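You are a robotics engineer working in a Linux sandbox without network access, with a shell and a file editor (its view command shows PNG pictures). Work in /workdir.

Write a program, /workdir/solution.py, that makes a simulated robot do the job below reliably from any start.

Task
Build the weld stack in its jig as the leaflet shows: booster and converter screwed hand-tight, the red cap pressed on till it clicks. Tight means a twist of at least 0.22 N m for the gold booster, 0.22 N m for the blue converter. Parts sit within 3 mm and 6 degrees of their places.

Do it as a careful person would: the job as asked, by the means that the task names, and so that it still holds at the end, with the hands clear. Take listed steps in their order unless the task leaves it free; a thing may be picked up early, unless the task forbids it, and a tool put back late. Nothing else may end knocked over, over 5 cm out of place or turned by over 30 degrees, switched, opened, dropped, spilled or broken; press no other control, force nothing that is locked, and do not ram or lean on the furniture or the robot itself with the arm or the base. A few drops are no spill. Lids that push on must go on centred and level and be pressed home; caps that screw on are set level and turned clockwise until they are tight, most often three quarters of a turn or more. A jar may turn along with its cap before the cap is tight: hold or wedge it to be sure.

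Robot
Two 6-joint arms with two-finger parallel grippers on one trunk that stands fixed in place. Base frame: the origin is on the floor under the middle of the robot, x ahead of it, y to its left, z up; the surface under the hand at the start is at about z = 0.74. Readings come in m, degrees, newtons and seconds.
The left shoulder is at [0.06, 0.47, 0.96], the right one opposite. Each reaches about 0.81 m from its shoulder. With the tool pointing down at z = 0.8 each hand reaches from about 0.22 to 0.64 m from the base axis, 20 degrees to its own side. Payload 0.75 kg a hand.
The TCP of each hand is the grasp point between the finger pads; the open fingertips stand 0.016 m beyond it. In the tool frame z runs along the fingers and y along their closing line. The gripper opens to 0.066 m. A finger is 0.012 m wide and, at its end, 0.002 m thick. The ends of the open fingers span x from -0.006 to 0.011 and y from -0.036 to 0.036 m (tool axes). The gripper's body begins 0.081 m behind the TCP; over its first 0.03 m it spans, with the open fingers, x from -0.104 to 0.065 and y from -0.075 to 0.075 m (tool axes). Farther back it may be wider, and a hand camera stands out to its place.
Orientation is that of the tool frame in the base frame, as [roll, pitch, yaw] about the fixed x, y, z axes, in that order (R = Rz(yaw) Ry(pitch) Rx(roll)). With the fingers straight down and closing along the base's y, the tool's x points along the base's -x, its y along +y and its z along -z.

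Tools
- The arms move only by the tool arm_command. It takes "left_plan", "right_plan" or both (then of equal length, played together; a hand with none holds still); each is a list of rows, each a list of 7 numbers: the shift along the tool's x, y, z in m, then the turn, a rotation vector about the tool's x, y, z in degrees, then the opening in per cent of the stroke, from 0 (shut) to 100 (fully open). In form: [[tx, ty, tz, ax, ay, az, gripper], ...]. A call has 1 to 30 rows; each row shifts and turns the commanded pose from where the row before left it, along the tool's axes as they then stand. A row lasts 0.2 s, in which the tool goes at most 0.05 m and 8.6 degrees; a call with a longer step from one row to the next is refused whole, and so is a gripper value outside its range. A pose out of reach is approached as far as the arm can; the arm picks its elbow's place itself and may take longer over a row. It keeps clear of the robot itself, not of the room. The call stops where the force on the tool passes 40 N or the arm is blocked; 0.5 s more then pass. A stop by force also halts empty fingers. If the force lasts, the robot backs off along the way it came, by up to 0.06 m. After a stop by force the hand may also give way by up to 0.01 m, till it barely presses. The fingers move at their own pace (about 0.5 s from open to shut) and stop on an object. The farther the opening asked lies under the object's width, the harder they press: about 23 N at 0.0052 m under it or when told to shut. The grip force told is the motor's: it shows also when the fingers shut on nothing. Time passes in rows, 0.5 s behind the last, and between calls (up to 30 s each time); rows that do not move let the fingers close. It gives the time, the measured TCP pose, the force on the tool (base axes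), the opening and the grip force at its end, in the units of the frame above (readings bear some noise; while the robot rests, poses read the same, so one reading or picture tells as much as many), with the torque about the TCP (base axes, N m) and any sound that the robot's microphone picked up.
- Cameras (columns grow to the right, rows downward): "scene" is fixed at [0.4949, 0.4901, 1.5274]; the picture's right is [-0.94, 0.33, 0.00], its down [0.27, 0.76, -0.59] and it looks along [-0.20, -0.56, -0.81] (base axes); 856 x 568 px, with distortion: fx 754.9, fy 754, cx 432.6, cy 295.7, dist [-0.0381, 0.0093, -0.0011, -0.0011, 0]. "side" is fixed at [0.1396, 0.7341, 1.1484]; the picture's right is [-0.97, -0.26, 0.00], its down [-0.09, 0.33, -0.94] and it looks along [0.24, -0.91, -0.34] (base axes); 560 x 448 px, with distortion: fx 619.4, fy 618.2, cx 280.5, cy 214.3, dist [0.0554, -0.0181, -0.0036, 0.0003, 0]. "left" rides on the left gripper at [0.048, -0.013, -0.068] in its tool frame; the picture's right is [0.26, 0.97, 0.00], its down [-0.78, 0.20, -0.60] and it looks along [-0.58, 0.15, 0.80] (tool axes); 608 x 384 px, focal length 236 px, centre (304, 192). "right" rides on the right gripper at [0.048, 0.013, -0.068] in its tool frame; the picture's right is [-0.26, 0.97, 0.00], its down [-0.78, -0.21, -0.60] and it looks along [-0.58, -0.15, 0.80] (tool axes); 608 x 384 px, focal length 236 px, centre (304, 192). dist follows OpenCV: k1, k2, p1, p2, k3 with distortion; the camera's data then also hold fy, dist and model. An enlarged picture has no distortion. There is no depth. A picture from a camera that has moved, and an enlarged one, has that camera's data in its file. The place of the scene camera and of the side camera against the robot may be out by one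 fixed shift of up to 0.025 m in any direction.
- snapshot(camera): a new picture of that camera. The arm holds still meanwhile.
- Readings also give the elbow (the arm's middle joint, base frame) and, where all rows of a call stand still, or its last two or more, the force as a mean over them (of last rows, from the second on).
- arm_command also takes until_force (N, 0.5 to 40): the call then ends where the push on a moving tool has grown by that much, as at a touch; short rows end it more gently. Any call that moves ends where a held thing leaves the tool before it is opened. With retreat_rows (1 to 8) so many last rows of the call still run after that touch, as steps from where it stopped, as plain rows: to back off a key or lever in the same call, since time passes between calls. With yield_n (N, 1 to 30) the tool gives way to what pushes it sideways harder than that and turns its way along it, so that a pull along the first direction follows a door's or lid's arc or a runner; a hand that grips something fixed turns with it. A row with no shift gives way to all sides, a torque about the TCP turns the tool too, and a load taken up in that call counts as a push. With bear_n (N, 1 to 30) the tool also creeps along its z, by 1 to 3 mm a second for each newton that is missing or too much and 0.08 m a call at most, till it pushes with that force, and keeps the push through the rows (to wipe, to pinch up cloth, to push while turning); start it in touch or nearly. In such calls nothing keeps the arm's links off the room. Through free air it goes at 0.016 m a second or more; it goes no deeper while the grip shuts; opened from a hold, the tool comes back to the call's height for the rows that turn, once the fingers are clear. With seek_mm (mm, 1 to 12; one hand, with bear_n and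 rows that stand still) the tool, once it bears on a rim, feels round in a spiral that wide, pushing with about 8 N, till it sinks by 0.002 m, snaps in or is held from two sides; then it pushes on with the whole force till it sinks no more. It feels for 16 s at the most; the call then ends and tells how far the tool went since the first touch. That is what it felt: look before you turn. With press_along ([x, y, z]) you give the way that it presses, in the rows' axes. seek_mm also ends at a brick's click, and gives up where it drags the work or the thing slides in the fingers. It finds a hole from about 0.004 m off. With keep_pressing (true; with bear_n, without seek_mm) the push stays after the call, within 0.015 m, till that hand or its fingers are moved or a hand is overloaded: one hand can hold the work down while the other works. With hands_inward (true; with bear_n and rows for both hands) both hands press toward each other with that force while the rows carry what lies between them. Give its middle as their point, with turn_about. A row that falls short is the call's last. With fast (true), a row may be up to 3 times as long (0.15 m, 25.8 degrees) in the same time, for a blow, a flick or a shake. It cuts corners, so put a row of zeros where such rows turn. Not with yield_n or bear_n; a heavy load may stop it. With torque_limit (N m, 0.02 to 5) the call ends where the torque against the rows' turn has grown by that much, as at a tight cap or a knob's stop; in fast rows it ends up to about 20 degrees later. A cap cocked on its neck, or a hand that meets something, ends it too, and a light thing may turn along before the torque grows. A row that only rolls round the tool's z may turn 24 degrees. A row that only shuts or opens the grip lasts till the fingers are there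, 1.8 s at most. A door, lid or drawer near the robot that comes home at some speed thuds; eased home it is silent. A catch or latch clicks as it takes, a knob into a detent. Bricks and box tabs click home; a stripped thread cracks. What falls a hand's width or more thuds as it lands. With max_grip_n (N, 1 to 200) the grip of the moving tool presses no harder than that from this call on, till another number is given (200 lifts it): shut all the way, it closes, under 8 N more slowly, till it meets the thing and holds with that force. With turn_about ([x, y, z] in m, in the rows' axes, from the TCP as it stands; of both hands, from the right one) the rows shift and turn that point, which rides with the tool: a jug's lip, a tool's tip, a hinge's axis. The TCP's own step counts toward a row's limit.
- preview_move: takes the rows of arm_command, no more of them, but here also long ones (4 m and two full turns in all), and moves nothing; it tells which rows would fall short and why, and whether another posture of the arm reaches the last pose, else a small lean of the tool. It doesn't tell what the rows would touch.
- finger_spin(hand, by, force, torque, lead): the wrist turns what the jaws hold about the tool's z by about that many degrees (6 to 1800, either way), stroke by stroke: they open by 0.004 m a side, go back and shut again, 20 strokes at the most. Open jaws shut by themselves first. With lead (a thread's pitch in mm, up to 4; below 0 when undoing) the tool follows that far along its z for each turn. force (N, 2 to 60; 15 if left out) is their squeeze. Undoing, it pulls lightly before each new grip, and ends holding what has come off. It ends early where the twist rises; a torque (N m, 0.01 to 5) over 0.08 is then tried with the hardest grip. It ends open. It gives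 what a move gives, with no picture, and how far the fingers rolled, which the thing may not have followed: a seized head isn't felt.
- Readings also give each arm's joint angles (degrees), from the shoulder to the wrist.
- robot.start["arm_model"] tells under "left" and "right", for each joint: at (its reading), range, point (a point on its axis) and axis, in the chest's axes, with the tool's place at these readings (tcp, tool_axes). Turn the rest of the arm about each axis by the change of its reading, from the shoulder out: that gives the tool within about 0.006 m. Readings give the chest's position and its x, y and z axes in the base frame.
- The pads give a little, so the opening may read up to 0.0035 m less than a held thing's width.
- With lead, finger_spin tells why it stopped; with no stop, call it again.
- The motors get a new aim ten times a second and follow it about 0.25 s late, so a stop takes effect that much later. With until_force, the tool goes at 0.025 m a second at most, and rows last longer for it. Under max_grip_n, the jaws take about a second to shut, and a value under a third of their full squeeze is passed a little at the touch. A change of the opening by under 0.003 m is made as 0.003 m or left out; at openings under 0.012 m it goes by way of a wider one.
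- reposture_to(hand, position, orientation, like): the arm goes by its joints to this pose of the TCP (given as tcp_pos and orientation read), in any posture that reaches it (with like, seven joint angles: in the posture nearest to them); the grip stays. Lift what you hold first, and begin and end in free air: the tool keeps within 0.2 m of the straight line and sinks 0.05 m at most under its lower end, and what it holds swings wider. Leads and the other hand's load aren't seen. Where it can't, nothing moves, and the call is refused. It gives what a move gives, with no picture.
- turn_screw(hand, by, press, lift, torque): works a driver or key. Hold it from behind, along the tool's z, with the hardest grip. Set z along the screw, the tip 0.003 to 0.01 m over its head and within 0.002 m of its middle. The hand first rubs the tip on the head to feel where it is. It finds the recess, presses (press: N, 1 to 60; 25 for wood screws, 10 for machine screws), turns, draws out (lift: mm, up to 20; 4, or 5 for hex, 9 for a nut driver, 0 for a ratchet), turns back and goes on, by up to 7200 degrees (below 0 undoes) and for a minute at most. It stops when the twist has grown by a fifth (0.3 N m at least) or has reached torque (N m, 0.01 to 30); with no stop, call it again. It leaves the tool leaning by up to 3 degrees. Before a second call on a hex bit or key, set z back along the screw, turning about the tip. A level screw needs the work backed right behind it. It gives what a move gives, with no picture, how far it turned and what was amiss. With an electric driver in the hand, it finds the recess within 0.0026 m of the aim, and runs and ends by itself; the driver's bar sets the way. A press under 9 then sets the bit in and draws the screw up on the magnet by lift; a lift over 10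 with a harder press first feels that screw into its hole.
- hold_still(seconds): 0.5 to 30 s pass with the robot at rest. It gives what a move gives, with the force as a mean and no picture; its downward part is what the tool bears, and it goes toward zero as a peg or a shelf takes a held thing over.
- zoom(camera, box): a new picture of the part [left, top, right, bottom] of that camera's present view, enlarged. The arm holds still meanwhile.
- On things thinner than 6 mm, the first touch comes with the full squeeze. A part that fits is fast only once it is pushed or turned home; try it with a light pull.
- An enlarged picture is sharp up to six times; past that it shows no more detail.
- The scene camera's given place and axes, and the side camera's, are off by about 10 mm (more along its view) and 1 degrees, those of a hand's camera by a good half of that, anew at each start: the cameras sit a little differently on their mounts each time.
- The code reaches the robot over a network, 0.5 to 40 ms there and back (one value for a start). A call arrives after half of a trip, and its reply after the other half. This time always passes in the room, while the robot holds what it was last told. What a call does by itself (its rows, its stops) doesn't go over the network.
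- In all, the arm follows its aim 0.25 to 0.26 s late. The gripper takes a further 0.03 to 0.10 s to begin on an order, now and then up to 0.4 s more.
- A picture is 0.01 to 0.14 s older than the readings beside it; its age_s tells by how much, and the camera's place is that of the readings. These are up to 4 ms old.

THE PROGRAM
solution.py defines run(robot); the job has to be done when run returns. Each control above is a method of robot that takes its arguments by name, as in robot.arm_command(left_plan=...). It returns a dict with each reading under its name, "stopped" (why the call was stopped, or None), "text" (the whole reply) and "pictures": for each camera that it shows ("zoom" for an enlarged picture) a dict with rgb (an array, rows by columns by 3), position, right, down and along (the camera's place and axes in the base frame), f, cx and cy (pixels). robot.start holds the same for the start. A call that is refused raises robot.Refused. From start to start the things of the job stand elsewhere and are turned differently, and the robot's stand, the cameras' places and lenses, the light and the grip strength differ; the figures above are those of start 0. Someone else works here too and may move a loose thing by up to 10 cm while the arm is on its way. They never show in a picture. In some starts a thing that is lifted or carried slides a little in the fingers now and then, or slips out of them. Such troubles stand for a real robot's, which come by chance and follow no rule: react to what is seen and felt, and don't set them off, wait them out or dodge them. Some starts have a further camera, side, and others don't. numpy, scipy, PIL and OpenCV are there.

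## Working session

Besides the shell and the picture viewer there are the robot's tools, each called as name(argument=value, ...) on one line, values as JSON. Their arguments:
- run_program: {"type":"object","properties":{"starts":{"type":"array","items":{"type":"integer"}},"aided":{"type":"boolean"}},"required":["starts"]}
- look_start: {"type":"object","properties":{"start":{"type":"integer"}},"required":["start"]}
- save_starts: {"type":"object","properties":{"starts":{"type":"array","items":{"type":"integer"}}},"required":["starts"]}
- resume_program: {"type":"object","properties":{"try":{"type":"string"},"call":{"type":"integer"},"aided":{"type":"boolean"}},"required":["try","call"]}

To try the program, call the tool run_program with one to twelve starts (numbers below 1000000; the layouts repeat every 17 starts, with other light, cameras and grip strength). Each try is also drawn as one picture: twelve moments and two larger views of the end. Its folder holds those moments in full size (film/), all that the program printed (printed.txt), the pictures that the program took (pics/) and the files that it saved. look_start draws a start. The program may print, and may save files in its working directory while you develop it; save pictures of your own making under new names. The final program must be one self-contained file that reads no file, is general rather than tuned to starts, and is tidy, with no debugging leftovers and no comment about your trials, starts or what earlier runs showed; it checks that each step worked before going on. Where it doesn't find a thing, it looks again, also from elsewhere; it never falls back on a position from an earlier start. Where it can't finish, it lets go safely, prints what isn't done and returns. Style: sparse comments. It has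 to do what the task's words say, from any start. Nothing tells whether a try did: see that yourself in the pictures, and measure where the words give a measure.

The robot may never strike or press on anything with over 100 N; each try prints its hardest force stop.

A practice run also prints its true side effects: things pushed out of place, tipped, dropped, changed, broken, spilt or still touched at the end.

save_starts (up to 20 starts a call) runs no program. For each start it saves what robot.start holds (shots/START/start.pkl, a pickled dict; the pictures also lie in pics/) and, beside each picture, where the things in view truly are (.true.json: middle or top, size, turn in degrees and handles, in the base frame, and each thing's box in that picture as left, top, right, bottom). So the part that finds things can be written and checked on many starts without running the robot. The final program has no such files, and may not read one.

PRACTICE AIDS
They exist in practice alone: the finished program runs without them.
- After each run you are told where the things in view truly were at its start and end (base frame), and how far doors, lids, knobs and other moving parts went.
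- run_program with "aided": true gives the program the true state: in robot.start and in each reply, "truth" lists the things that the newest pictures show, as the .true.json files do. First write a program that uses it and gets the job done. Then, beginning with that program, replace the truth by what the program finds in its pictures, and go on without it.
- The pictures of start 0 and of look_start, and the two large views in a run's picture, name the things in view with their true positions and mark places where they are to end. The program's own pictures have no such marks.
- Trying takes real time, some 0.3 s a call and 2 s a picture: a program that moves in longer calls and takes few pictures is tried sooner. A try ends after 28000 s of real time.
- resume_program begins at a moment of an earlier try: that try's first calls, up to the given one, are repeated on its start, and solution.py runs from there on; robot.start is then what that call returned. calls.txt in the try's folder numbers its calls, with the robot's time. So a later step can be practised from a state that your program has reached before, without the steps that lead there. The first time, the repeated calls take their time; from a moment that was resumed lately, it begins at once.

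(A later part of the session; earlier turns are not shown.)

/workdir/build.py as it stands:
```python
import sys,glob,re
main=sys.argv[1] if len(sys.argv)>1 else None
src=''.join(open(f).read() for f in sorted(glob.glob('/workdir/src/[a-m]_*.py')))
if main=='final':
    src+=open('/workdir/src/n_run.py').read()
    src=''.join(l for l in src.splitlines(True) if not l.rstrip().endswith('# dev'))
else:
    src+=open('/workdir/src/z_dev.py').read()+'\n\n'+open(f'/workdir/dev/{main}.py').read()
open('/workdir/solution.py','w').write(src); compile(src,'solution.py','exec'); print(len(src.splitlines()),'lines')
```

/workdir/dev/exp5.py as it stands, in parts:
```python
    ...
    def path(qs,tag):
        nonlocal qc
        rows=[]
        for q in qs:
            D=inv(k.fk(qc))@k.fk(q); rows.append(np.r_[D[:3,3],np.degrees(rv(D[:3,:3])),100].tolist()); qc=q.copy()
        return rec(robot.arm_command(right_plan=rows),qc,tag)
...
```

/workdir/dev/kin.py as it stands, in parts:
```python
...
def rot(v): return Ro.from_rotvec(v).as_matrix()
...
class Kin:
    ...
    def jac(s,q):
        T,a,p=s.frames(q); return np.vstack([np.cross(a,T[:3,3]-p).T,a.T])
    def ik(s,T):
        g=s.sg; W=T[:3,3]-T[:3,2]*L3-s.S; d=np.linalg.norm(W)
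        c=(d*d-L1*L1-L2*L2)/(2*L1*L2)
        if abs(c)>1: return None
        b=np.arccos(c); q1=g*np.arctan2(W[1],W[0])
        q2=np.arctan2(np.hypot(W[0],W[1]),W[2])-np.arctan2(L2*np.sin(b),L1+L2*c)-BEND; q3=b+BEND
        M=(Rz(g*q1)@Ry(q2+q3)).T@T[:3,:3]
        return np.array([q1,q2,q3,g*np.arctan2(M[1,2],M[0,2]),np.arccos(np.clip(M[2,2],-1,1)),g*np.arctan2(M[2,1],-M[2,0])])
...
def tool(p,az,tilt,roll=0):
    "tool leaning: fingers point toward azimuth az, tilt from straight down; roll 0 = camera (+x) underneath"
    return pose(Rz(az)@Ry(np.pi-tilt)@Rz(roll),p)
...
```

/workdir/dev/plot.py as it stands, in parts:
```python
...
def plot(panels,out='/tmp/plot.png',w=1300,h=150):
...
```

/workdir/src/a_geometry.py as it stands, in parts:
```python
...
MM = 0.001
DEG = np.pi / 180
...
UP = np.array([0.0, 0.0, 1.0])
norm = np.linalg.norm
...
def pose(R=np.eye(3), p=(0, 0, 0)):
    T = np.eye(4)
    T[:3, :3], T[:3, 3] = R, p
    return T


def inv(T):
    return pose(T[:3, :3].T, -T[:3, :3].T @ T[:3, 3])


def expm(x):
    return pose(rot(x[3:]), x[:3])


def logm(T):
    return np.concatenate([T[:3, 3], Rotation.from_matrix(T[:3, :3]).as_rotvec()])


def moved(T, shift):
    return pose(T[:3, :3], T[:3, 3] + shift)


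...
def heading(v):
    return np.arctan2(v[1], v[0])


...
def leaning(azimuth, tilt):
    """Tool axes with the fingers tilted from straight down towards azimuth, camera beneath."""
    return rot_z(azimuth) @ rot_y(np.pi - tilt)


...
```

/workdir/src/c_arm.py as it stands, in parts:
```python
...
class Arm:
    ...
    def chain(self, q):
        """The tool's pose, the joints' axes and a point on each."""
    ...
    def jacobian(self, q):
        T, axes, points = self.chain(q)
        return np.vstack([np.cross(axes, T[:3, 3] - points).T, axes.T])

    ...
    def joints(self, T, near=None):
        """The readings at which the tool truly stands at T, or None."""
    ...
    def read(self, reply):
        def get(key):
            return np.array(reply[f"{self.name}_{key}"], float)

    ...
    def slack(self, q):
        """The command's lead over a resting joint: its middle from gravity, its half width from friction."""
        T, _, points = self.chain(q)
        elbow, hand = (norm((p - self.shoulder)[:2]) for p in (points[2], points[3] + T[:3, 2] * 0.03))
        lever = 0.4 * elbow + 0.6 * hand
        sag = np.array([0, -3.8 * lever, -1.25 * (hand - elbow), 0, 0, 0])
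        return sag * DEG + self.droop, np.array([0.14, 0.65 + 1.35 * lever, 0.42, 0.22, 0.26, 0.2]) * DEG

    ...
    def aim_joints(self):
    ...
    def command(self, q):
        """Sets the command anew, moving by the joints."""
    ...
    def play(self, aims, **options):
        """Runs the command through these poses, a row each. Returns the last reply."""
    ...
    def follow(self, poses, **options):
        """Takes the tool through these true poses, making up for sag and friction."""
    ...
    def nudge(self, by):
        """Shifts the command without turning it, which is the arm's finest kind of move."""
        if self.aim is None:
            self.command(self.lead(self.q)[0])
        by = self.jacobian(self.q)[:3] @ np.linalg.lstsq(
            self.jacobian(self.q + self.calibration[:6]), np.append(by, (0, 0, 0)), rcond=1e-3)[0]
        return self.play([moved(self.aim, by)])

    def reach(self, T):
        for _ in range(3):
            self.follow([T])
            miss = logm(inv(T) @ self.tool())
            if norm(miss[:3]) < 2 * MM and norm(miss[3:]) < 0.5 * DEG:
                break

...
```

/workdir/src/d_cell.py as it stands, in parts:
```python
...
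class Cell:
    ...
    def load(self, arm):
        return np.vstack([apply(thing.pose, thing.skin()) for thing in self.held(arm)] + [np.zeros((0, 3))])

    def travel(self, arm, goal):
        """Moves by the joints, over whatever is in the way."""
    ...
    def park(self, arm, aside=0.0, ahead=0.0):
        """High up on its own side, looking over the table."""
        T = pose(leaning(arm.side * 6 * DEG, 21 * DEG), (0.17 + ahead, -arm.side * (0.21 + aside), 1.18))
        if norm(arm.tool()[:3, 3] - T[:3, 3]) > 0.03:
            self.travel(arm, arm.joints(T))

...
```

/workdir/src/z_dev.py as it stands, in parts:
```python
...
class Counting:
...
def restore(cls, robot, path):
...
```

```bash
cd /workdir && cat dev/plot.py && cat > /tmp/q.py <<'E'
import pickle,numpy as np,sys
sys.path.insert(0,'/workdir/dev')
from kin import *
np.set_printoptions(precision=2,suppress=True,linewidth=250)
log=pickle.load(open('/workdir/runs/011_start0/log.pkl','rb'))
k=Kin('right'); T0=tool([.44,-.05,.91],.85,np.radians(35))
for E,step in zip(log,(.05,.1,.2,.4,.8,1.6,.4,1.6)):
    Q=[]
    for i,e in enumerate(E):
        T=T0.copy(); T[2,3]-=step*(i+1)/1000; T[:3,3]+=e[:3]/1000; T[:3,:3]=rot(np.radians(e[3:]))@T[:3,:3]
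        Q.append(np.degrees(k.ik(T)))
    Q=np.array(Q); print('step',step); print('dz',np.diff(E[:,2])-step)
    if step in(.2,.4,1.6):
        for j in range(6): print(' J',j+1,np.diff(Q[:,j]))
E
python3 /tmp/q.py
```

```text
import numpy as np,cv2
COL=[(200,0,0),(0,0,220),(0,150,0),(0,140,220),(150,0,150),(120,120,0)]
def plot(panels,out='/tmp/plot.png',w=1300,h=150):
    ims=[]
    for name,ys in panels:
        im=np.full((h,w,3),255,np.uint8); ys=[np.asarray(y,float) for y in ys]; lo=min(np.nanmin(y) for y in ys); hi=max(np.nanmax(y) for y in ys)+1e-9
        if lo<0<hi: y0=int(h-8-(0-lo)/(hi-lo)*(h-16)); cv2.line(im,(0,y0),(w,y0),(200,200,200))
        for y,c in zip(ys,COL):
            P=np.c_[np.linspace(60,w-5,len(y)),h-8-(y-lo)/(hi-lo)*(h-16)].astype(np.int32); cv2.polylines(im,[P],False,c,1,cv2.LINE_AA)
            for p in P: cv2.circle(im,tuple(p.tolist()),2,c,-1)
        for t,y in((f'{hi:.2f}',14),(name,h//2),(f'{lo:.2f}',h-5)): cv2.putText(im,t,(2,y),0,.45,(0,0,0),1,cv2.LINE_AA)
        im[-1]=0; ims.append(im)
    cv2.imwrite(out,np.vstack(ims))
step 0.05
dz [-0.3 -0.2 -0.2 -0.3 -0.2 -0.1 -0.2 -0.2 -0.1 -0.2 -0.2 -0.1 -0.4 -0.1 -0.1 -0.2 -0.1 -0.1 -0.1 -0.1 -0.1 -0.1 -0.1 -0.2 -0.1 -0.1 -0.1 -0.  -0.1]
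step 0.1
dz [-0.4 -0.1 -0.3 -1.1 -0.2 -0.2 -0.  -0.2 -0.2 -0.3 -0.1 -0.4 -0.5 -0.2 -0.2 -0.3 -0.3 -0.7 -0.1  0.1 -0.2 -0.  -0.1 -0.1 -0.1 -0.3  0.1 -0.2 -0.2]
step 0.2
dz [-0.4 -0.3 -0.5 -0.8 -0.5 -0.3 -0.2 -0.9 -0.1 -0.2 -0.1 -1.1 -0.3 -0.  -0.1  0.1 -0.2 -0.3 -0.2 -0.1 -0.1 -0.7  0.1 -0.1 -0.6 -0.5 -0.4 -0.1  0.1]
 J 1 [ 0.04 -0.02 -0.03  0.01 -0.02 -0.01 -0.01 -0.02  0.    0.   -0.05  0.    0.    0.02  0.    0.01 -0.01 -0.01  0.04 -0.01 -0.01 -0.01 -0.   -0.01 -0.02 -0.01 -0.01  0.   -0.01]
 J 2 [-0.03  0.03  0.04  0.1   0.02  0.01  0.04  0.02  0.04  0.02 -0.    0.13  0.03  0.01  0.01  0.02  0.    0.05  0.   -0.    0.02  0.08  0.01 -0.    0.11  0.03  0.05  0.01  0.03]
 J 3 [ 0.13 -0.03  0.07 -0.05  0.08  0.04 -0.06  0.17 -0.09  0.01  0.03 -0.02  0.02 -0.02  0.01 -0.01  0.03 -0.03  0.04  0.03 -0.01 -0.03  0.01  0.03 -0.1   0.05  0.01  0.01 -0.07]
 J 4 [-0.15  0.01  0.04  0.1   0.02  0.01  0.    0.03 -0.01  0.    0.27 -0.    0.   -0.13  0.   -0.09  0.01  0.22 -0.25  0.01  0.01  0.    0.01  0.01  0.02  0.01  0.01  0.    0.01]
 J 5 [-0.1   0.1  -0.22  0.04 -0.09 -0.06  0.12 -0.18  0.15 -0.03 -0.02 -0.01 -0.05  0.01 -0.02 -0.11 -0.04 -0.02 -0.04 -0.02 -0.01  0.05 -0.12 -0.02  0.09 -0.09 -0.05 -0.02  0.04]
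 J 6 [ 0.25 -0.03 -0.06 -0.16 -0.03 -0.02 -0.01 -0.05  0.01 -0.   -0.28  0.   -0.    0.21 -0.    0.01 -0.02 -0.2   0.25 -0.02 -0.02 -0.01 -0.01 -0.02 -0.03 -0.02 -0.02 -0.   -0.02]
step 0.4
dz [-0.2 -2.1 -0.2 -0.2 -0.2 -0.  -0.3 -2.2 -0.4 -0.3 -0.2 -0.2 -0.1 -0.1 -0.2 -0.1 -0.1 -0.8 -0.2  0.2 -0.3 -0.2 -0.  -0.2 -0.2 -0.2 -0.1 -0.2 -0.8]
 J 1 [-0.02  0.02 -0.01  0.02 -0.01 -0.    0.    0.03 -0.   -0.01  0.    0.    0.01  0.01  0.    0.    0.01  0.01  0.   -0.    0.    0.    0.01 -0.04 -0.   -0.03 -0.01  0.   -0.01]
 J 2 [-0.01  0.2   0.    0.04  0.05  0.02  0.    0.24  0.07 -0.01 -0.01  0.02 -0.    0.03  0.02  0.01 -0.    0.1   0.02  0.02  0.    0.02 -0.04  0.02 -0.01  0.04 -0.03  0.05  0.1 ]
 J 3 [ 0.06  0.03  0.03 -0.06 -0.05  0.02  0.06 -0.03  0.    0.08  0.05  0.01  0.03 -0.07  0.01  0.01  0.03  0.05  0.01 -0.04  0.06  0.01  0.06  0.01  0.11 -0.06  0.12 -0.08  0.05]
 J 4 [ 0.02 -0.03  0.01 -0.14  0.01  0.01  0.   -0.04  0.01  0.01  0.    0.   -0.01 -0.02  0.    0.   -0.01  0.    0.    0.01  0.    0.   -0.01  0.17  0.01  0.02  0.02 -0.01  0.02]
 J 5 [-0.05 -0.03 -0.04  0.12 -0.01 -0.13 -0.06 -0.02 -0.18 -0.07 -0.05 -0.03 -0.02  0.14 -0.03 -0.02 -0.02 -0.24 -0.03 -0.08 -0.06 -0.03 -0.02 -0.03 -0.19  0.12 -0.19  0.13 -0.24]
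 J 6 [-0.03  0.04 -0.02  0.22 -0.02 -0.01 -0.    0.05 -0.01 -0.02  0.   -0.    0.02  0.02 -0.   -0.    0.02  0.   -0.   -0.01 -0.   -0.    0.02 -0.27 -0.01 -0.04 -0.03  0.01 -0.03]
step 0.8
dz [-1.3 -0.7 -1.1 -0.8 -0.8 -1.1 -0.5 -0.9 -0.3 -2.3 -0.3 -0.2 -1.6 -0.7 -0.3 -0.9 -2.  -0.5 -0.3 -0.5 -1.1 -1.1 -0.7 -1.  -1.8 -0.2  0.1 -0.3 -1.2]
step 1.6
dz [-1.1 -1.8 -2.2 -1.4 -1.4 -1.3 -1.7 -1.  -1.3 -2.5 -2.7 -0.8 -2.2 -1.  -1.3 -1.6 -0.9 -1.5 -1.3 -1.8 -1.6 -1.6 -1.7 -2.  -2.  -0.3 -2.1 -1.1 -2. ]
 J 1 [ 0.01  0.   -0.02  0.03 -0.01  0.02 -0.01  0.02 -0.03  0.02 -0.01 -0.02 -0.02  0.03 -0.04  0.    0.04 -0.01 -0.03  0.    0.01  0.01 -0.03  0.01  0.02  0.01 -0.02  0.03 -0.  ]
 J 2 [0.13 0.11 0.25 0.19 0.15 0.01 0.17 0.11 0.15 0.04 0.23 0.11 0.28 0.12 0.19 0.15 0.06 0.16 0.18 0.1  0.12 0.2  0.2  0.1  0.25 0.04 0.21 0.15 0.23]
 J 3 [ 0.1   0.2   0.01 -0.07  0.09  0.3   0.03  0.07  0.02  0.44  0.11  0.07 -0.05  0.01  0.01  0.09  0.14  0.06 -0.03  0.26  0.14 -0.04  0.02  0.27 -0.04 -0.01  0.06  0.06  0.04]
 J 4 [ 0.    0.01  0.02 -0.03  0.02 -0.01  0.01 -0.01  0.04 -0.01  0.14  0.05  0.03 -0.04  0.06  0.01 -0.03  0.02  0.04  0.02 -0.   -0.01  0.05 -0.   -0.17 -0.01  0.04 -0.02  0.01]
 J 5 [-0.43 -0.31 -0.16 -0.02 -0.34 -0.41 -0.1  -0.28 -0.17 -0.38 -0.14 -0.38 -0.13 -0.13 -0.29 -0.24 -0.3  -0.21 -0.15 -0.47 -0.26 -0.06 -0.22 -0.37 -0.11 -0.03 -0.17 -0.42 -0.27]
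 J 6 [ 0.01 -0.01 -0.04  0.05 -0.03  0.02 -0.02  0.02 -0.06  0.02 -0.22 -0.06 -0.04  0.06 -0.09 -0.01  0.06 -0.03 -0.07 -0.02  0.01  0.02 -0.07  0.01  0.26  0.02 -0.06  0.04 -0.01]
step 0.4
dz [-0.8 -0.5 -0.5 -0.4 -0.4 -0.2 -0.3 -0.5 -0.3 -0.2 -0.4 -0.2 -0.2 -0.1 -0.2 -0.1 -0.2  0.2 -0.2 -0.1 -0.1 -0.6 -0.1 -0.1 -0.1 -0.1 -0.1  0.1 -0.1]
 J 1 [-0.03 -0.01 -0.01  0.    0.    0.    0.   -0.01  0.01  0.    0.02 -0.01  0.   -0.03  0.    0.01  0.    0.01  0.    0.    0.   -0.03  0.    0.    0.    0.    0.    0.04  0.01]
 J 2 [ 0.05 -0.01  0.01  0.07  0.03 -0.01  0.06  0.05  0.01  0.02  0.04  0.    0.02  0.02  0.02 -0.    0.05 -0.03  0.02  0.01  0.01  0.04  0.01  0.01  0.01  0.04  0.01  0.01 -0.  ]
 J 3 [ 0.09  0.08  0.1  -0.07  0.03  0.05 -0.08  0.01  0.04  0.01 -0.03  0.03  0.01 -0.01  0.01  0.03 -0.08  0.01  0.01  0.01  0.01  0.06  0.01  0.01  0.01 -0.09  0.01 -0.03  0.03]
 J 4 [ 0.24  0.    0.01 -0.01  0.    0.   -0.01  0.01 -0.01  0.   -0.03  0.01  0.    0.03  0.   -0.01 -0.01 -0.01  0.    0.    0.    0.03  0.    0.    0.   -0.01  0.   -0.05 -0.01]
 J 5 [-0.14  0.03 -0.1   0.1  -0.06 -0.05  0.12 -0.07 -0.05 -0.03  0.09 -0.04 -0.03 -0.01 -0.03 -0.02  0.13  0.02 -0.03 -0.02 -0.02 -0.1  -0.02 -0.02 -0.02  0.15 -0.02  0.03 -0.02]
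 J 6 [-0.23 -0.01 -0.02  0.01 -0.   -0.    0.01 -0.02  0.02 -0.    0.04 -0.02 -0.   -0.05 -0.    0.02  0.01  0.02 -0.   -0.   -0.   -0.05 -0.   -0.   -0.    0.01 -0.    0.08  0.02]
step 1.6
dz [-1.8 -1.7 -1.1 -2.  -2.3 -2.7 -1.5 -1.1 -1.1 -2.9 -1.7 -1.6 -1.  -3.8 -0.5 -2.6 -1.9 -1.1 -2.9 -0.9 -1.5 -2.3 -1.5 -1.  -3.9 -0.5 -1.6 -1.7 -2.2]
 J 1 [ 0.09 -0.03  0.02  0.   -0.   -0.04 -0.    0.04 -0.01  0.01 -0.    0.02 -0.   -0.02  0.03 -0.    0.    0.01  0.    0.   -0.01 -0.03  0.06 -0.04  0.02  0.01  0.01 -0.07  0.01]
 J 2 [0.12 0.18 0.15 0.1  0.27 0.3  0.11 0.16 0.09 0.32 0.2  0.17 0.12 0.47 0.03 0.37 0.18 0.14 0.3  0.15 0.22 0.25 0.15 0.16 0.39 0.16 0.14 0.24 0.29]
 J 3 [ 0.18  0.06 -0.07  0.25  0.08 -0.02  0.17 -0.04  0.09 -0.    0.07  0.05  0.1  -0.12  0.1  -0.07  0.09 -0.01  0.03  0.03 -0.02  0.03  0.06 -0.06  0.05 -0.05  0.07 -0.01 -0.02]
 J 4 [-0.3   0.04 -0.02  0.01  0.02  0.17 -0.1  -0.05  0.02 -0.01  0.02 -0.01  0.15  0.01 -0.02  0.02  0.01 -0.01 -0.01 -0.12  0.03  0.29 -0.32  0.19 -0.04 -0.12 -0.02  0.37  0.  ]
 J 5 [-0.31 -0.24  0.01 -0.36 -0.45 -0.08 -0.39 -0.12 -0.18 -0.12 -0.37 -0.22 -0.41 -0.05 -0.23 -0.3  -0.28 -0.13 -0.13 -0.37 -0.3  -0.17 -0.22 -0.1  -0.14 -0.41 -0.11 -0.33 -0.26]
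 J 6 [ 0.33 -0.06  0.03 -0.01 -0.02 -0.27  0.17  0.08 -0.02  0.02 -0.02  0.03 -0.22 -0.03  0.04 -0.02 -0.01  0.01  0.    0.19 -0.04 -0.3   0.34 -0.29  0.05  0.2   0.02 -0.39 -0.  ]
```

```bash
cd /workdir && cat > dev/t3.py <<'E'
def run(robot):
    job=restore(Handling,Counting(robot),'/workdir/runs/015_start0/ck_109.pkl')
    r=job.robot.hold_still(seconds=.5); print(r['text']); print([k for k in r])
    arm=job.arms[0]; rng=np.random.default_rng(0); log=[]
    T=pose(leaning(.85,25*DEG),(.465,-.012,.88)); job.travel(arm,arm.joints(T))
    for mode in('rows','repost','shift'):
        arm.command(arm.q+arm.slack(arm.q)[0]); X=[];Y=[]
        for i in range(40):
            sag,band=arm.slack(arm.q); c=arm.q+sag+band*rng.uniform(-.7,.7,6)*(1,.5,1,1,1,1)
            if mode=='rows': arm.play([arm.chain(c)[0]])
            elif mode=='repost': arm.command(c)
            else: arm.play([pose(arm.aim[:3,:3],arm.aim[:3,3]+rng.uniform(-.5,.5,3)*MM)]); c=arm.aim_joints()
            r=arm.read(job.robot.hold_still(seconds=1.5))
            F=np.array(r.get('right_mean force',r['right_force']))
            X.append((c-arm.q)/DEG); Y.append(arm.jacobian(arm.q).T@np.r_[F,arm.torque]); log.append((mode,c,arm.q,F,arm.torque))
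        X,Y=np.array(X),np.array(Y); print(mode,(arm.q/DEG).round(1))
        for j in range(6):
            k,b=np.polyfit(X[:,j],Y[:,j],1); print(' J',j+1,'K Nm/deg %.3f zero at %.2f sd x %.3f resid Nm %.3f deg %.3f'%(k,-b/k,X[:,j].std(),(Y[:,j]-k*X[:,j]-b).std(),(Y[:,j]-k*X[:,j]-b).std()/abs(k)),'model',(np.array(arm.slack(arm.q))[:,j]/DEG).round(2))
    pickle.dump(log,open('log.pkl','wb'))
E
python3 build.py t3
```

```text
1307 lines
```

resume_program(try="015_start0", call=109)

```text
start 0: the program crashed; ended at 120 s after 1 calls; force stops 0; side effects: none; picture: runs/017_start0/film.png
truly, at the start (base frame, m): silver horn middle [0.361, 0.04, 0.778], turned 89.0 degrees; copper washer middle [0.545, 0.14, 0.756], turned -84.0 degrees; black mounting ring middle [0.323, 0.185, 0.747], turned 24.0 degrees; copper washer middle [0.551, 0.082, 0.756], turned -84.0 degrees; gold booster middle [0.548, -0.131, 0.761], turned -93.0 degrees; blue converter middle [0.45, -0.147, 0.761], turned 111.0 degrees; red dust cap middle [0.361, -0.085, 0.748], turned 89.0 degrees; washer holder middle [0.548, 0.111, 0.749], turned -84.0 degrees; leaflet middle [0.71, -0.041, 0.873], turned -87.0 degrees
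truly, at the end (base frame, m): silver horn middle [0.361, 0.04, 0.778], turned 89.0 degrees; copper washer middle [0.545, 0.14, 0.756], turned -84.0 degrees; black mounting ring middle [0.323, 0.185, 0.747], turned 24.0 degrees; copper washer middle [0.551, 0.082, 0.756], turned -84.0 degrees; gold booster middle [0.548, -0.131, 0.761], turned -93.0 degrees; blue converter middle [0.45, -0.147, 0.761], turned 111.0 degrees; red dust cap middle [0.361, -0.085, 0.748], turned 89.0 degrees; washer holder middle [0.548, 0.111, 0.749], turned -84.0 degrees; leaflet middle [0.71, -0.041, 0.873], turned -87.0 degrees
time: 120.5
left_tcp_pos: [0.4155, -0.0818, 0.9163]
left_orientation: [173.3, 29.7, 103.1]
left_force: [4.3, -6.6, 0.2]
left_mean force: [4.17, -5.82, -0.2]
left_wrist_torque: [0.09, 0.03, -0.05]
left_opening: 0.066
left_grasp_force: 0.0
left_joint angles: [56.1, 46.4, 0.0, 50.4, 4.7, 53.2, -20.9]
left_elbow: [0.2038, 0.2561, 1.1241]
right_tcp_pos: [0.1713, -0.2199, 1.1799]
right_orientation: [-178.3, 19.9, -174.2]
right_force: [0.7, 0.5, -0.6]
right_mean force: [0.54, 0.65, -1.25]
right_wrist_torque: [0.06, -0.01, 0.06]
right_opening: 0.066
right_grasp_force: 0.0
right_joint angles: [80.2, -16.6, 0.0, 86.5, -20.4, 105.4, 68.4]
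right_elbow: [0.055, -0.498, 1.2649]
chest position: [-0.0001, 0.0001, 0.96]
chest axes: [[1.0, 0.0, 0.0], [0.0, 1.0, 0.0], [0.0, 0.0, 1.0]]
['stopped', 'text', 'time', 'left_tcp_pos', 'left_orientation', 'left_force', 'left_mean force', 'left_wrist_torque', 'left_opening', 'left_grasp_force', 'left_joint angles', 'left_elbow', 'right_tcp_pos', 'right_orientation', 'right_force', 'right_mean force', 'right_wrist_torque', 'right_opening', 'right_grasp_force', 'right_joint angles', 'right_elbow', 'chest position', 'chest axes', 'pictures']
Traceback (most recent call last):
  File "solution.py", line 1293, in run
    T=pose(leaning(.85,25*DEG),(.465,-.012,.88)); job.travel(arm,arm.joints(T))
                                                  ~~~~~~~~~~^^^^^^^^^^^^^^^^^^^
  File "solution.py", line 873, in travel
    raise Trouble(f"no free way for the {arm.name} arm")
<run_path>.Trouble: no free way for the right arm
```

```bash
cd /workdir && sed -i "s/r=job.robot.hold_still(seconds=.5); print(r\['text'\]); print(\[k for k in r\])/job.park(job.arms[1])/" dev/t3.py && python3 build.py t3
```

```text
1307 lines
```

resume_program(try="015_start0", call=109)

```text
start 0: the program ran to its end; ended at 459 s after 245 calls; force stops 0; side effects: none; picture: runs/018_start0/film.png
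truly, at the start (base frame, m): silver horn middle [0.361, 0.04, 0.778], turned 89.0 degrees; copper washer middle [0.545, 0.14, 0.756], turned -84.0 degrees; black mounting ring middle [0.323, 0.185, 0.747], turned 24.0 degrees; copper washer middle [0.551, 0.082, 0.756], turned -84.0 degrees; gold booster middle [0.548, -0.131, 0.761], turned -93.0 degrees; blue converter middle [0.45, -0.147, 0.761], turned 111.0 degrees; red dust cap middle [0.361, -0.085, 0.748], turned 89.0 degrees; washer holder middle [0.548, 0.111, 0.749], turned -84.0 degrees; leaflet middle [0.71, -0.041, 0.873], turned -87.0 degrees
truly, at the end (base frame, m): silver horn middle [0.361, 0.04, 0.778], turned 89.0 degrees; copper washer middle [0.545, 0.14, 0.756], turned -84.0 degrees; black mounting ring middle [0.323, 0.185, 0.747], turned 24.0 degrees; copper washer middle [0.551, 0.082, 0.756], turned -84.0 degrees; gold booster middle [0.548, -0.131, 0.761], turned -93.0 degrees; blue converter middle [0.45, -0.147, 0.761], turned 111.0 degrees; red dust cap middle [0.361, -0.085, 0.748], turned 89.0 degrees; washer holder middle [0.548, 0.111, 0.749], turned -84.0 degrees; leaflet middle [0.71, -0.041, 0.873], turned -87.0 degrees
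rows [48.5 40.5 64.4 -0.3 52.7 -0.1]
 J 1 K Nm/deg -0.094 zero at -0.17 sd x 0.050 resid Nm 0.093 deg 0.985 model [0.   0.14]
 J 2 K Nm/deg -0.344 zero at -1.09 sd x 0.237 resid Nm 0.404 deg 1.173 model [-1.55  1.22]
 J 3 K Nm/deg 1.099 zero at -0.42 sd x 0.215 resid Nm 0.685 deg 0.624 model [-0.44  0.42]
 J 4 K Nm/deg -0.089 zero at -0.04 sd x 0.127 resid Nm 0.027 deg 0.305 model [0.   0.22]
 J 5 K Nm/deg -1.311 zero at -0.14 sd x 0.189 resid Nm 0.330 deg 0.251 model [-0.09  0.26]
 J 6 K Nm/deg -0.008 zero at 0.11 sd x 0.108 resid Nm 0.023 deg 2.758 model [0.  0.2]
repost [48.5 40.1 62.8  0.5 54.5 -0.5]
 J 1 K Nm/deg -0.602 zero at 0.02 sd x 0.041 resid Nm 0.085 deg 0.142 model [0.   0.14]
 J 2 K Nm/deg -0.500 zero at -1.11 sd x 0.218 resid Nm 0.385 deg 0.769 model [-1.55  1.22]
 J 3 K Nm/deg -0.233 zero at 0.19 sd x 0.127 resid Nm 0.680 deg 2.915 model [-0.44  0.42]
 J 4 K Nm/deg -0.016 zero at 0.15 sd x 0.113 resid Nm 0.024 deg 1.556 model [0.   0.22]
 J 5 K Nm/deg -1.832 zero at -0.11 sd x 0.143 resid Nm 0.285 deg 0.156 model [-0.09  0.26]
 J 6 K Nm/deg -0.000 zero at 50.82 sd x 0.100 resid Nm 0.015 deg 181.555 model [0.  0.2]
shift [48.5 39.8 63.   0.5 54.6 -0.5]
 J 1 K Nm/deg -0.998 zero at 0.03 sd x 0.040 resid Nm 0.067 deg 0.068 model [0.   0.14]
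 J 2 K Nm/deg 1.050 zero at -1.54 sd x 0.126 resid Nm 0.308 deg 0.294 model [-1.55  1.22]
 J 3 K Nm/deg -1.169 zero at 0.04 sd x 0.210 resid Nm 0.543 deg 0.464 model [-0.44  0.42]
 J 4 K Nm/deg 0.105 zero at -0.02 sd x 0.032 resid Nm 0.024 deg 0.225 model [0.   0.22]
 J 5 K Nm/deg 1.255 zero at -0.51 sd x 0.123 resid Nm 0.311 deg 0.247 model [-0.09  0.26]
 J 6 K Nm/deg 0.053 zero at 0.11 sd x 0.073 resid Nm 0.013 deg 0.245 model [0.  0.2]
```

```bash
cd /workdir && cat > /tmp/q.py <<'E'
import pickle,numpy as np,sys
sys.path.insert(0,'/workdir/dev')
from kin import *
np.set_printoptions(precision=2,suppress=True,linewidth=250)
log=pickle.load(open('/workdir/runs/018_start0/log.pkl','rb'))
k=Kin('right')
for i in list(range(0,22))+list(range(80,102)):
    m,c,q,F,M=log[i]; print(m,'c',np.degrees(c-log[0][1]),'q',np.degrees(q-log[0][2]),'tau',k.jac(q).T@np.r_[F,M],F)
E
python3 /tmp/q.py
```

```text
rows c [0. 0. 0. 0. 0. 0.] q [0. 0. 0. 0. 0. 0.] tau [ 0.02  0.7   0.71  0.01  0.24 -0.01] [-1.05 -1.14 -1.16]
rows c [-0.01  0.36  0.2   0.18  0.19 -0.27] q [ 0.    0.   -0.12  0.1   0.27  0.02] tau [ 0.02  0.69  0.98 -0.02  0.48 -0.02] [-1.84 -2.02 -0.92]
rows c [ 0.04 -0.23  0.2   0.05  0.48 -0.1 ] q [ 0.15 -0.04 -0.13 -0.18  0.36  0.22] tau [-0.21  0.35  0.04 -0.06 -0.11  0.  ] [ 0.69  0.28 -0.74]
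rows c [ 0.08  0.05 -0.23 -0.25  0.5   0.14] q [ 0.17 -0.06 -0.3  -0.17  0.41  0.24] tau [-0.15  0.9   1.2   0.    0.59  0.02] [-1.9  -2.46 -1.19]
rows c [0.17 0.   0.17 0.02 0.55 0.15] q [ 0.19 -0.07 -0.43 -0.18  0.81  0.25] tau [-0.15  0.72  0.92 -0.06  0.43  0.01] [-1.43 -1.92 -1.02]
rows c [ 0.2  -0.   -0.47 -0.07  0.89  0.06] q [ 0.29 -0.07 -0.61 -0.42  0.92  0.42] tau [-0.12  0.89  1.2  -0.04  0.61 -0.  ] [-1.93 -2.47 -1.13]
rows c [ 0.26  0.42 -0.17 -0.42  1.01  0.24] q [ 0.27 -0.09 -0.54 -0.33  0.89  0.39] tau [ 0.04 -0.46 -0.64  0.   -0.33 -0.04] [1.18 1.3  0.59]
rows c [ 0.27 -0.07 -0.42 -0.16  0.86  0.29] q [ 0.29 -0.14 -0.45 -0.42  0.66  0.42] tau [-0.02 -0.25 -0.96 -0.01 -0.6   0.01] [2.61 2.93 0.11]
rows c [ 0.18  0.31 -0.1  -0.45  0.87  0.17] q [ 0.26 -0.15 -0.39 -0.21  0.71  0.29] tau [-0.   -0.33 -0.74 -0.03 -0.46 -0.03] [1.72 1.85 0.25]
rows c [ 0.21 -0.29 -0.24 -0.07  0.68  0.04] q [ 0.25 -0.18 -0.32 -0.24  0.48  0.29] tau [ 0.1  -0.19 -0.98  0.02 -0.65  0.01] [ 2.6   3.2  -0.06]
rows c [ 0.2  -0.28 -0.39 -0.17  0.48  0.21] q [ 0.26 -0.23 -0.58 -0.24  0.6   0.3 ] tau [ 0.04  0.9   1.14 -0.04  0.55 -0.02] [-1.96 -2.09 -1.23]
rows c [ 0.17  0.31 -0.49 -0.31  0.71  0.29] q [ 0.2  -0.23 -0.67 -0.13  0.7   0.19] tau [0.1  0.41 0.66 0.03 0.35 0.02] [-1.49 -1.35 -0.52]
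rows c [ 0.16  0.32 -0.49 -0.11  0.81  0.2 ] q [ 0.2  -0.24 -0.61 -0.13  0.66  0.19] tau [-0.03 -0.24 -0.48 -0.03 -0.27 -0.01] [1.1  1.16 0.26]
rows c [ 0.26 -0.11 -0.28 -0.09  0.75  0.14] q [ 0.23 -0.22 -0.78 -0.13  1.09  0.21] tau [-0.    0.73  1.2   0.01  0.63 -0.  ] [-2.43 -2.75 -0.91]
rows c [ 0.19  0.14 -0.48  0.05  1.02  0.14] q [ 0.19 -0.22 -0.92 -0.14  1.11  0.19] tau [-0.02  0.58  0.92 -0.05  0.51 -0.01] [-1.78 -2.02 -0.68]
rows c [ 0.25  0.34 -1.03  0.02  1.35  0.19] q [ 0.24 -0.19 -1.03 -0.12  1.09  0.21] tau [-0.14  0.46  0.83 -0.02  0.45  0.02] [-1.67 -2.17 -0.57]
rows c [ 0.15  0.37 -0.62  0.02  1.15  0.  ] q [ 0.24 -0.17 -1.04 -0.09  1.08  0.2 ] tau [ 0.09 -0.18 -0.18 -0.01 -0.08 -0.03] [0.13 0.33 0.25]
rows c [ 0.27  0.35 -1.   -0.03  1.13  0.19] q [ 0.24 -0.15 -1.81 -0.09  1.7   0.2 ] tau [-0.09  0.09  0.5   0.01  0.4   0.04] [-1.25 -1.52  0.17]
rows c [ 0.12  0.21 -1.57 -0.18  1.86 -0.07] q [ 0.25 -0.14 -1.78 -0.42  1.65  0.21] tau [-0.18  0.   -0.17 -0.03 -0.14  0.03] [ 0.71  0.42 -0.1 ]
rows c [ 0.28  0.03 -1.35 -0.5   1.85 -0.04] q [ 0.25 -0.15 -1.77 -0.42  1.66  0.21] tau [ 0.06  0.2   0.03  0.05 -0.09  0.01] [ 0.12  0.25 -0.49]
rows c [ 0.19 -0.05 -1.32 -0.35  1.64  0.01] q [ 0.25 -0.14 -1.88 -0.42  1.85  0.21] tau [-0.1   0.52  0.72  0.    0.35  0.04] [-1.28 -1.57 -0.75]
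rows c [ 0.3  -0.22 -1.92 -0.44  1.96  0.1 ] q [ 0.31 -0.2  -2.01 -0.6   1.97  0.29] tau [ 0.04  0.03 -0.19 -0.02 -0.11 -0.02] [ 0.74  0.89 -0.03]
shift c [ 0.56 -0.96 -2.69 -0.07  3.25  0.1 ] q [ 0.6  -1.11 -3.09 -0.13  3.48  0.24] tau [ 0.04  0.67  1.11  0.03  0.6  -0.01] [-2.34 -2.6  -0.96]
shift c [ 0.57 -0.99 -2.74 -0.08  3.33  0.11] q [ 0.6  -1.13 -3.09 -0.13  3.5   0.24] tau [ 0.11  0.02 -0.06  0.02 -0.07 -0.01] [ 0.06  0.35 -0.11]
shift c [ 0.61 -1.05 -2.57 -0.1   3.22  0.17] q [ 0.6  -1.17 -3.03 -0.13  3.47  0.24] tau [ 0.06 -0.03 -0.31  0.02 -0.2   0.01] [0.91 1.21 0.03]
shift c [ 0.58 -1.09 -2.59 -0.09  3.28  0.13] q [ 0.59 -1.17 -3.04 -0.13  3.47  0.24] tau [-0.11 -0.1  -0.18 -0.01 -0.11  0.01] [0.52 0.32 0.11]
shift c [ 0.57 -1.23 -2.31 -0.08  3.15  0.11] q [ 0.59 -1.18 -3.04 -0.13  3.48  0.24] tau [-0.08  0.01 -0.15 -0.03 -0.15 -0.02] [ 0.56  0.39 -0.15]
shift c [ 0.57 -1.12 -2.47 -0.08  3.19  0.11] q [ 0.57 -1.19 -3.05 -0.09  3.49  0.22] tau [ 0.04  0.06 -0.1  -0.   -0.11 -0.01] [ 0.38  0.53 -0.16]
shift c [ 0.53 -1.1  -2.52 -0.06  3.22  0.06] q [ 0.55 -1.23 -3.03 -0.08  3.49  0.21] tau [ 0.07  0.01 -0.08  0.01 -0.06 -0.02] [ 0.21  0.37 -0.03]
shift c [ 0.5  -1.03 -2.62 -0.04  3.25  0.02] q [ 0.55 -1.22 -3.13 -0.08  3.49  0.21] tau [-0.05  0.44  0.76 -0.06  0.46 -0.02] [-1.45 -1.77 -0.52]
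shift c [ 0.48 -0.99 -2.7  -0.04  3.3   0.01] q [ 0.54 -1.19 -3.29 -0.09  3.54  0.21] tau [ 0.14  0.6   1.02  0.    0.58 -0.03] [-2.22 -2.23 -0.79]
shift c [ 0.54 -0.98 -2.65 -0.06  3.22  0.07] q [ 0.54 -1.17 -3.35 -0.09  3.57  0.21] tau [-0.08  0.1   0.14 -0.01  0.07  0.01] [-0.16 -0.36 -0.15]
shift c [ 0.5  -0.91 -2.75 -0.04  3.26  0.02] q [ 0.54 -1.18 -3.37 -0.09  3.58  0.2 ] tau [ 0.05  0.1   0.24 -0.    0.13 -0.01] [-0.68 -0.64 -0.17]
shift c [ 0.47 -0.83 -2.82 -0.03  3.26 -0.  ] q [ 0.52 -1.18 -3.39 -0.09  3.57  0.2 ] tau [ 0.08  0.03  0.12  0.01  0.07 -0.02] [-0.45 -0.36 -0.06]
shift c [ 0.45 -0.81 -2.9  -0.02  3.31 -0.03] q [ 0.51 -1.18 -3.39 -0.09  3.57  0.19] tau [0.1  0.11 0.15 0.04 0.08 0.01] [-0.41 -0.2  -0.15]
shift c [ 0.45 -0.75 -3.03 -0.02  3.38 -0.03] q [ 0.52 -1.16 -3.62 -0.09  3.77  0.2 ] tau [ 0.04  0.71  1.37 -0.02  0.82 -0.02] [-3.04 -3.37 -0.9 ]
shift c [ 0.47 -0.82 -2.93 -0.03  3.35 -0.  ] q [ 0.5  -1.12 -3.78 -0.09  3.84  0.19] tau [-0.06  0.52  0.99 -0.02  0.54  0.01] [-2.25 -2.65 -0.79]
shift c [ 0.45 -0.9  -2.82 -0.02  3.32 -0.03] q [ 0.48 -1.13 -3.73 -0.11  3.79  0.14] tau [ 0.14 -0.11 -0.26  0.04 -0.16 -0.01] [0.43 0.8  0.12]
shift c [ 0.51 -0.83 -2.86 -0.05  3.29  0.04] q [ 0.46 -1.15 -3.63 -0.05  3.77  0.11] tau [ 0.04 -0.83 -1.15  0.01 -0.59  0.  ] [2.08 2.44 1.22]
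shift c [ 0.46 -0.84 -2.79 -0.02  3.23 -0.02] q [ 0.46 -1.15 -3.56 -0.05  3.7   0.11] tau [-0.01 -0.22 -0.27 -0.03 -0.09 -0.  ] [0.55 0.63 0.45]
shift c [ 0.47 -0.89 -2.69 -0.03  3.18 -0.  ] q [ 0.46 -1.15 -3.55 -0.02  3.7   0.1 ] tau [ 0.11 -0.14 -0.13 -0.   -0.04 -0.01] [0.06 0.33 0.27]
shift c [ 0.5  -1.   -2.47 -0.04  3.07  0.02] q [ 0.47 -1.13 -3.54 -0.06  3.68  0.12] tau [-0.13 -0.35 -0.48 -0.02 -0.24  0.01] [1.01 0.84 0.52]
shift c [ 0.48 -1.05 -2.35 -0.03  3.    0.01] q [ 0.49 -1.14 -3.46 -0.06  3.65  0.08] tau [-0.06 -0.37 -0.61 -0.02 -0.32 -0.02] [1.41 1.39 0.56]
shift c [ 0.54 -1.08 -2.23 -0.06  2.91  0.07] q [ 0.53 -1.15 -3.36 -0.05  3.59  0.1 ] tau [ 0.05 -0.45 -0.79  0.   -0.45 -0.01] [1.61 1.93 0.6 ]
```

```bash
cd /workdir && cat > dev/t3.py <<'E'
def run(robot):
    job=restore(Handling,Counting(robot),'/workdir/runs/015_start0/ck_109.pkl')
    job.park(job.arms[1])
    arm=job.arms[0]; rng=np.random.default_rng(0); log=[]
    T=pose(leaning(.85,25*DEG),(.465,-.012,.88)); job.travel(arm,arm.joints(T))
    for ax in(0,1,2,4):
        arm.command(arm.q+arm.slack(arm.q)[0])
        for s in [1]*15+[0]*4+[-1]*30+[0]*4+[1]*15:
            d=np.zeros(6); d[ax]=s*(.1*MM if ax<3 else .03*DEG)
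            r=arm.play([arm.aim@expm(d)]*5)
            F=np.array(r['right_mean force']); log.append((ax,arm.aim_joints(),arm.q,arm.jacobian(arm.q).T@np.r_[F,arm.torque],arm.torque))
    pickle.dump(log,open('log.pkl','wb'))
E
python3 build.py t3
```

```text
1300 lines
```

resume_program(try="015_start0", call=109)

```text
start 0: the program ran to its end; ended at 546 s after 278 calls; force stops 0; side effects: none; picture: runs/019_start0/film.png
truly, at the start (base frame, m): silver horn middle [0.361, 0.04, 0.778], turned 89.0 degrees; copper washer middle [0.545, 0.14, 0.756], turned -84.0 degrees; black mounting ring middle [0.323, 0.185, 0.747], turned 24.0 degrees; copper washer middle [0.551, 0.082, 0.756], turned -84.0 degrees; gold booster middle [0.548, -0.131, 0.761], turned -93.0 degrees; blue converter middle [0.45, -0.147, 0.761], turned 111.0 degrees; red dust cap middle [0.361, -0.085, 0.748], turned 89.0 degrees; washer holder middle [0.548, 0.111, 0.749], turned -84.0 degrees; leaflet middle [0.71, -0.041, 0.873], turned -87.0 degrees
truly, at the end (base frame, m): silver horn middle [0.361, 0.04, 0.778], turned 89.0 degrees; copper washer middle [0.545, 0.14, 0.756], turned -84.0 degrees; black mounting ring middle [0.323, 0.185, 0.747], turned 24.0 degrees; copper washer middle [0.551, 0.082, 0.756], turned -84.0 degrees; gold booster middle [0.548, -0.131, 0.761], turned -93.0 degrees; blue converter middle [0.45, -0.147, 0.761], turned 111.0 degrees; red dust cap middle [0.361, -0.085, 0.748], turned 89.0 degrees; washer holder middle [0.548, 0.111, 0.749], turned -84.0 degrees; leaflet middle [0.71, -0.041, 0.873], turned -87.0 degrees
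```

```bash
cd /workdir && cat > /tmp/q.py <<'E'
import pickle,numpy as np,sys
sys.path.insert(0,'/workdir/dev')
from plot import plot
log=pickle.load(open('/workdir/runs/019_start0/log.pkl','rb'))
C=np.degrees([l[1] for l in log]);Q=np.degrees([l[2] for l in log]);tau=np.array([l[3] for l in log])
P=[]
for j in(0,1,2,4):
    P.append((f'J{j+1}',[C[:,j]-C[0,j],Q[:,j]-Q[0,j]]))
    if j<3: P.append((f'tau{j+1}',[-tau[:,j]]))
plot(P,w=1500,h=140)
E
python3 /tmp/q.py
```

```text
(no output)
```

View /tmp/plot.png

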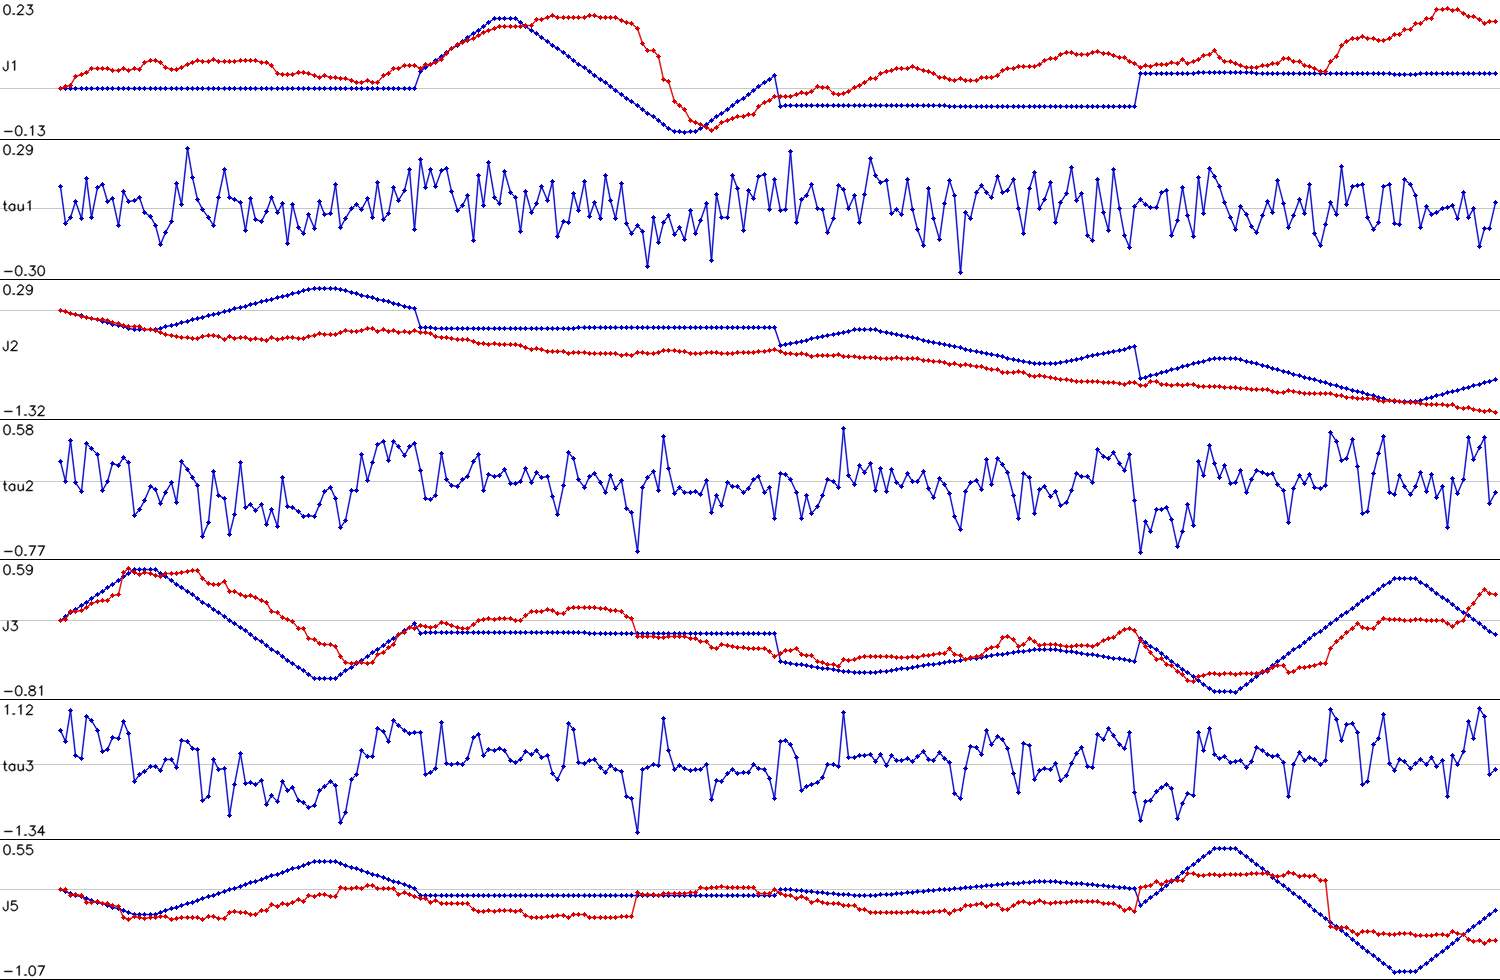

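```bash
cd /workdir && cat > dev/t3.py <<'E'
def ctrl(arm,goal,way,mode,tol=.5*MM):
    def left():
        off=goal[:3,3]-arm.tool()[:3,3]; return off@way, off-way*(off@way)
    along,aside=left(); hist=[]
    arm.follow([moved(goal,-way*(along-np.clip(along/4,.5*MM,6*MM)))])
    for n in range(40):
        along,aside=left(); hist.append((along,norm(aside)))
        if along<.4*MM: break
        on=norm(aside)<tol+.2*max(along-1.5*MM,0)
        step=min(along,np.clip(along/3,1.2*MM,8*MM)) if on else (0.2*MM if along>1.5*MM else 0)
        if mode=='A': arm.nudge(way*step+.8*aside)
        elif mode=='A5': arm.nudge(way*step+.5*aside)
        elif mode=='C': arm.follow([moved(goal,-way*(along-step))])
        else:
            T=moved(goal,-way*(along-step)-.2*aside)
            if mode=='D': T[:3,:3]=arm.tool()[:3,:3]@rot(.3*logm(inv(arm.tool())@goal)[3:])
            q=arm.joints(T,arm.q); e=q-arm.q; sag,band=arm.slack(arm.q); off=arm.aim_joints()-arm.q-sag
            w=np.clip(abs(e)/(.12*DEG),0,1); edge=.6*band*np.sign(e)
            off=np.where((edge-off)*np.sign(e)>0,off+w*(edge-off),off)
            arm.play([arm.chain(q+sag+off)[0]])
    a,s=left(); return n,a/MM,norm(s)/MM,norm(logm(inv(goal)@arm.tool())[3:])/DEG
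def run(robot):
    job=restore(Handling,Counting(robot),'/workdir/runs/015_start0/ck_109.pkl')
    job.park(job.arms[1]); arm=job.arms[0]
    for mode in('A','A5','B','D','C'):
        rng=np.random.default_rng(0); R=[]
        for i in range(14):
            p=np.array([rng.uniform(.41,.52),rng.uniform(-.1,.0),rng.uniform(.86,.93)])
            goal=pose(leaning(heading(p-arm.shoulder)+rng.uniform(-.9,.9),rng.uniform(25,35)*DEG),p)
            if arm.joints(moved(goal,UP*.03)) is None: continue
            job.travel(arm,arm.joints(moved(goal,UP*.03))); arm.reach(moved(goal,UP*.02))
            R.append(ctrl(arm,goal,-UP,mode))
        R=np.array(R); print(mode,'steps',R[:,0].astype(int),'\n along',R[:,1].round(1),'\n aside',R[:,2].round(1),'\n turn',R[:,3].round(1))
E
python3 build.py t3
```

```text
1321 lines
```

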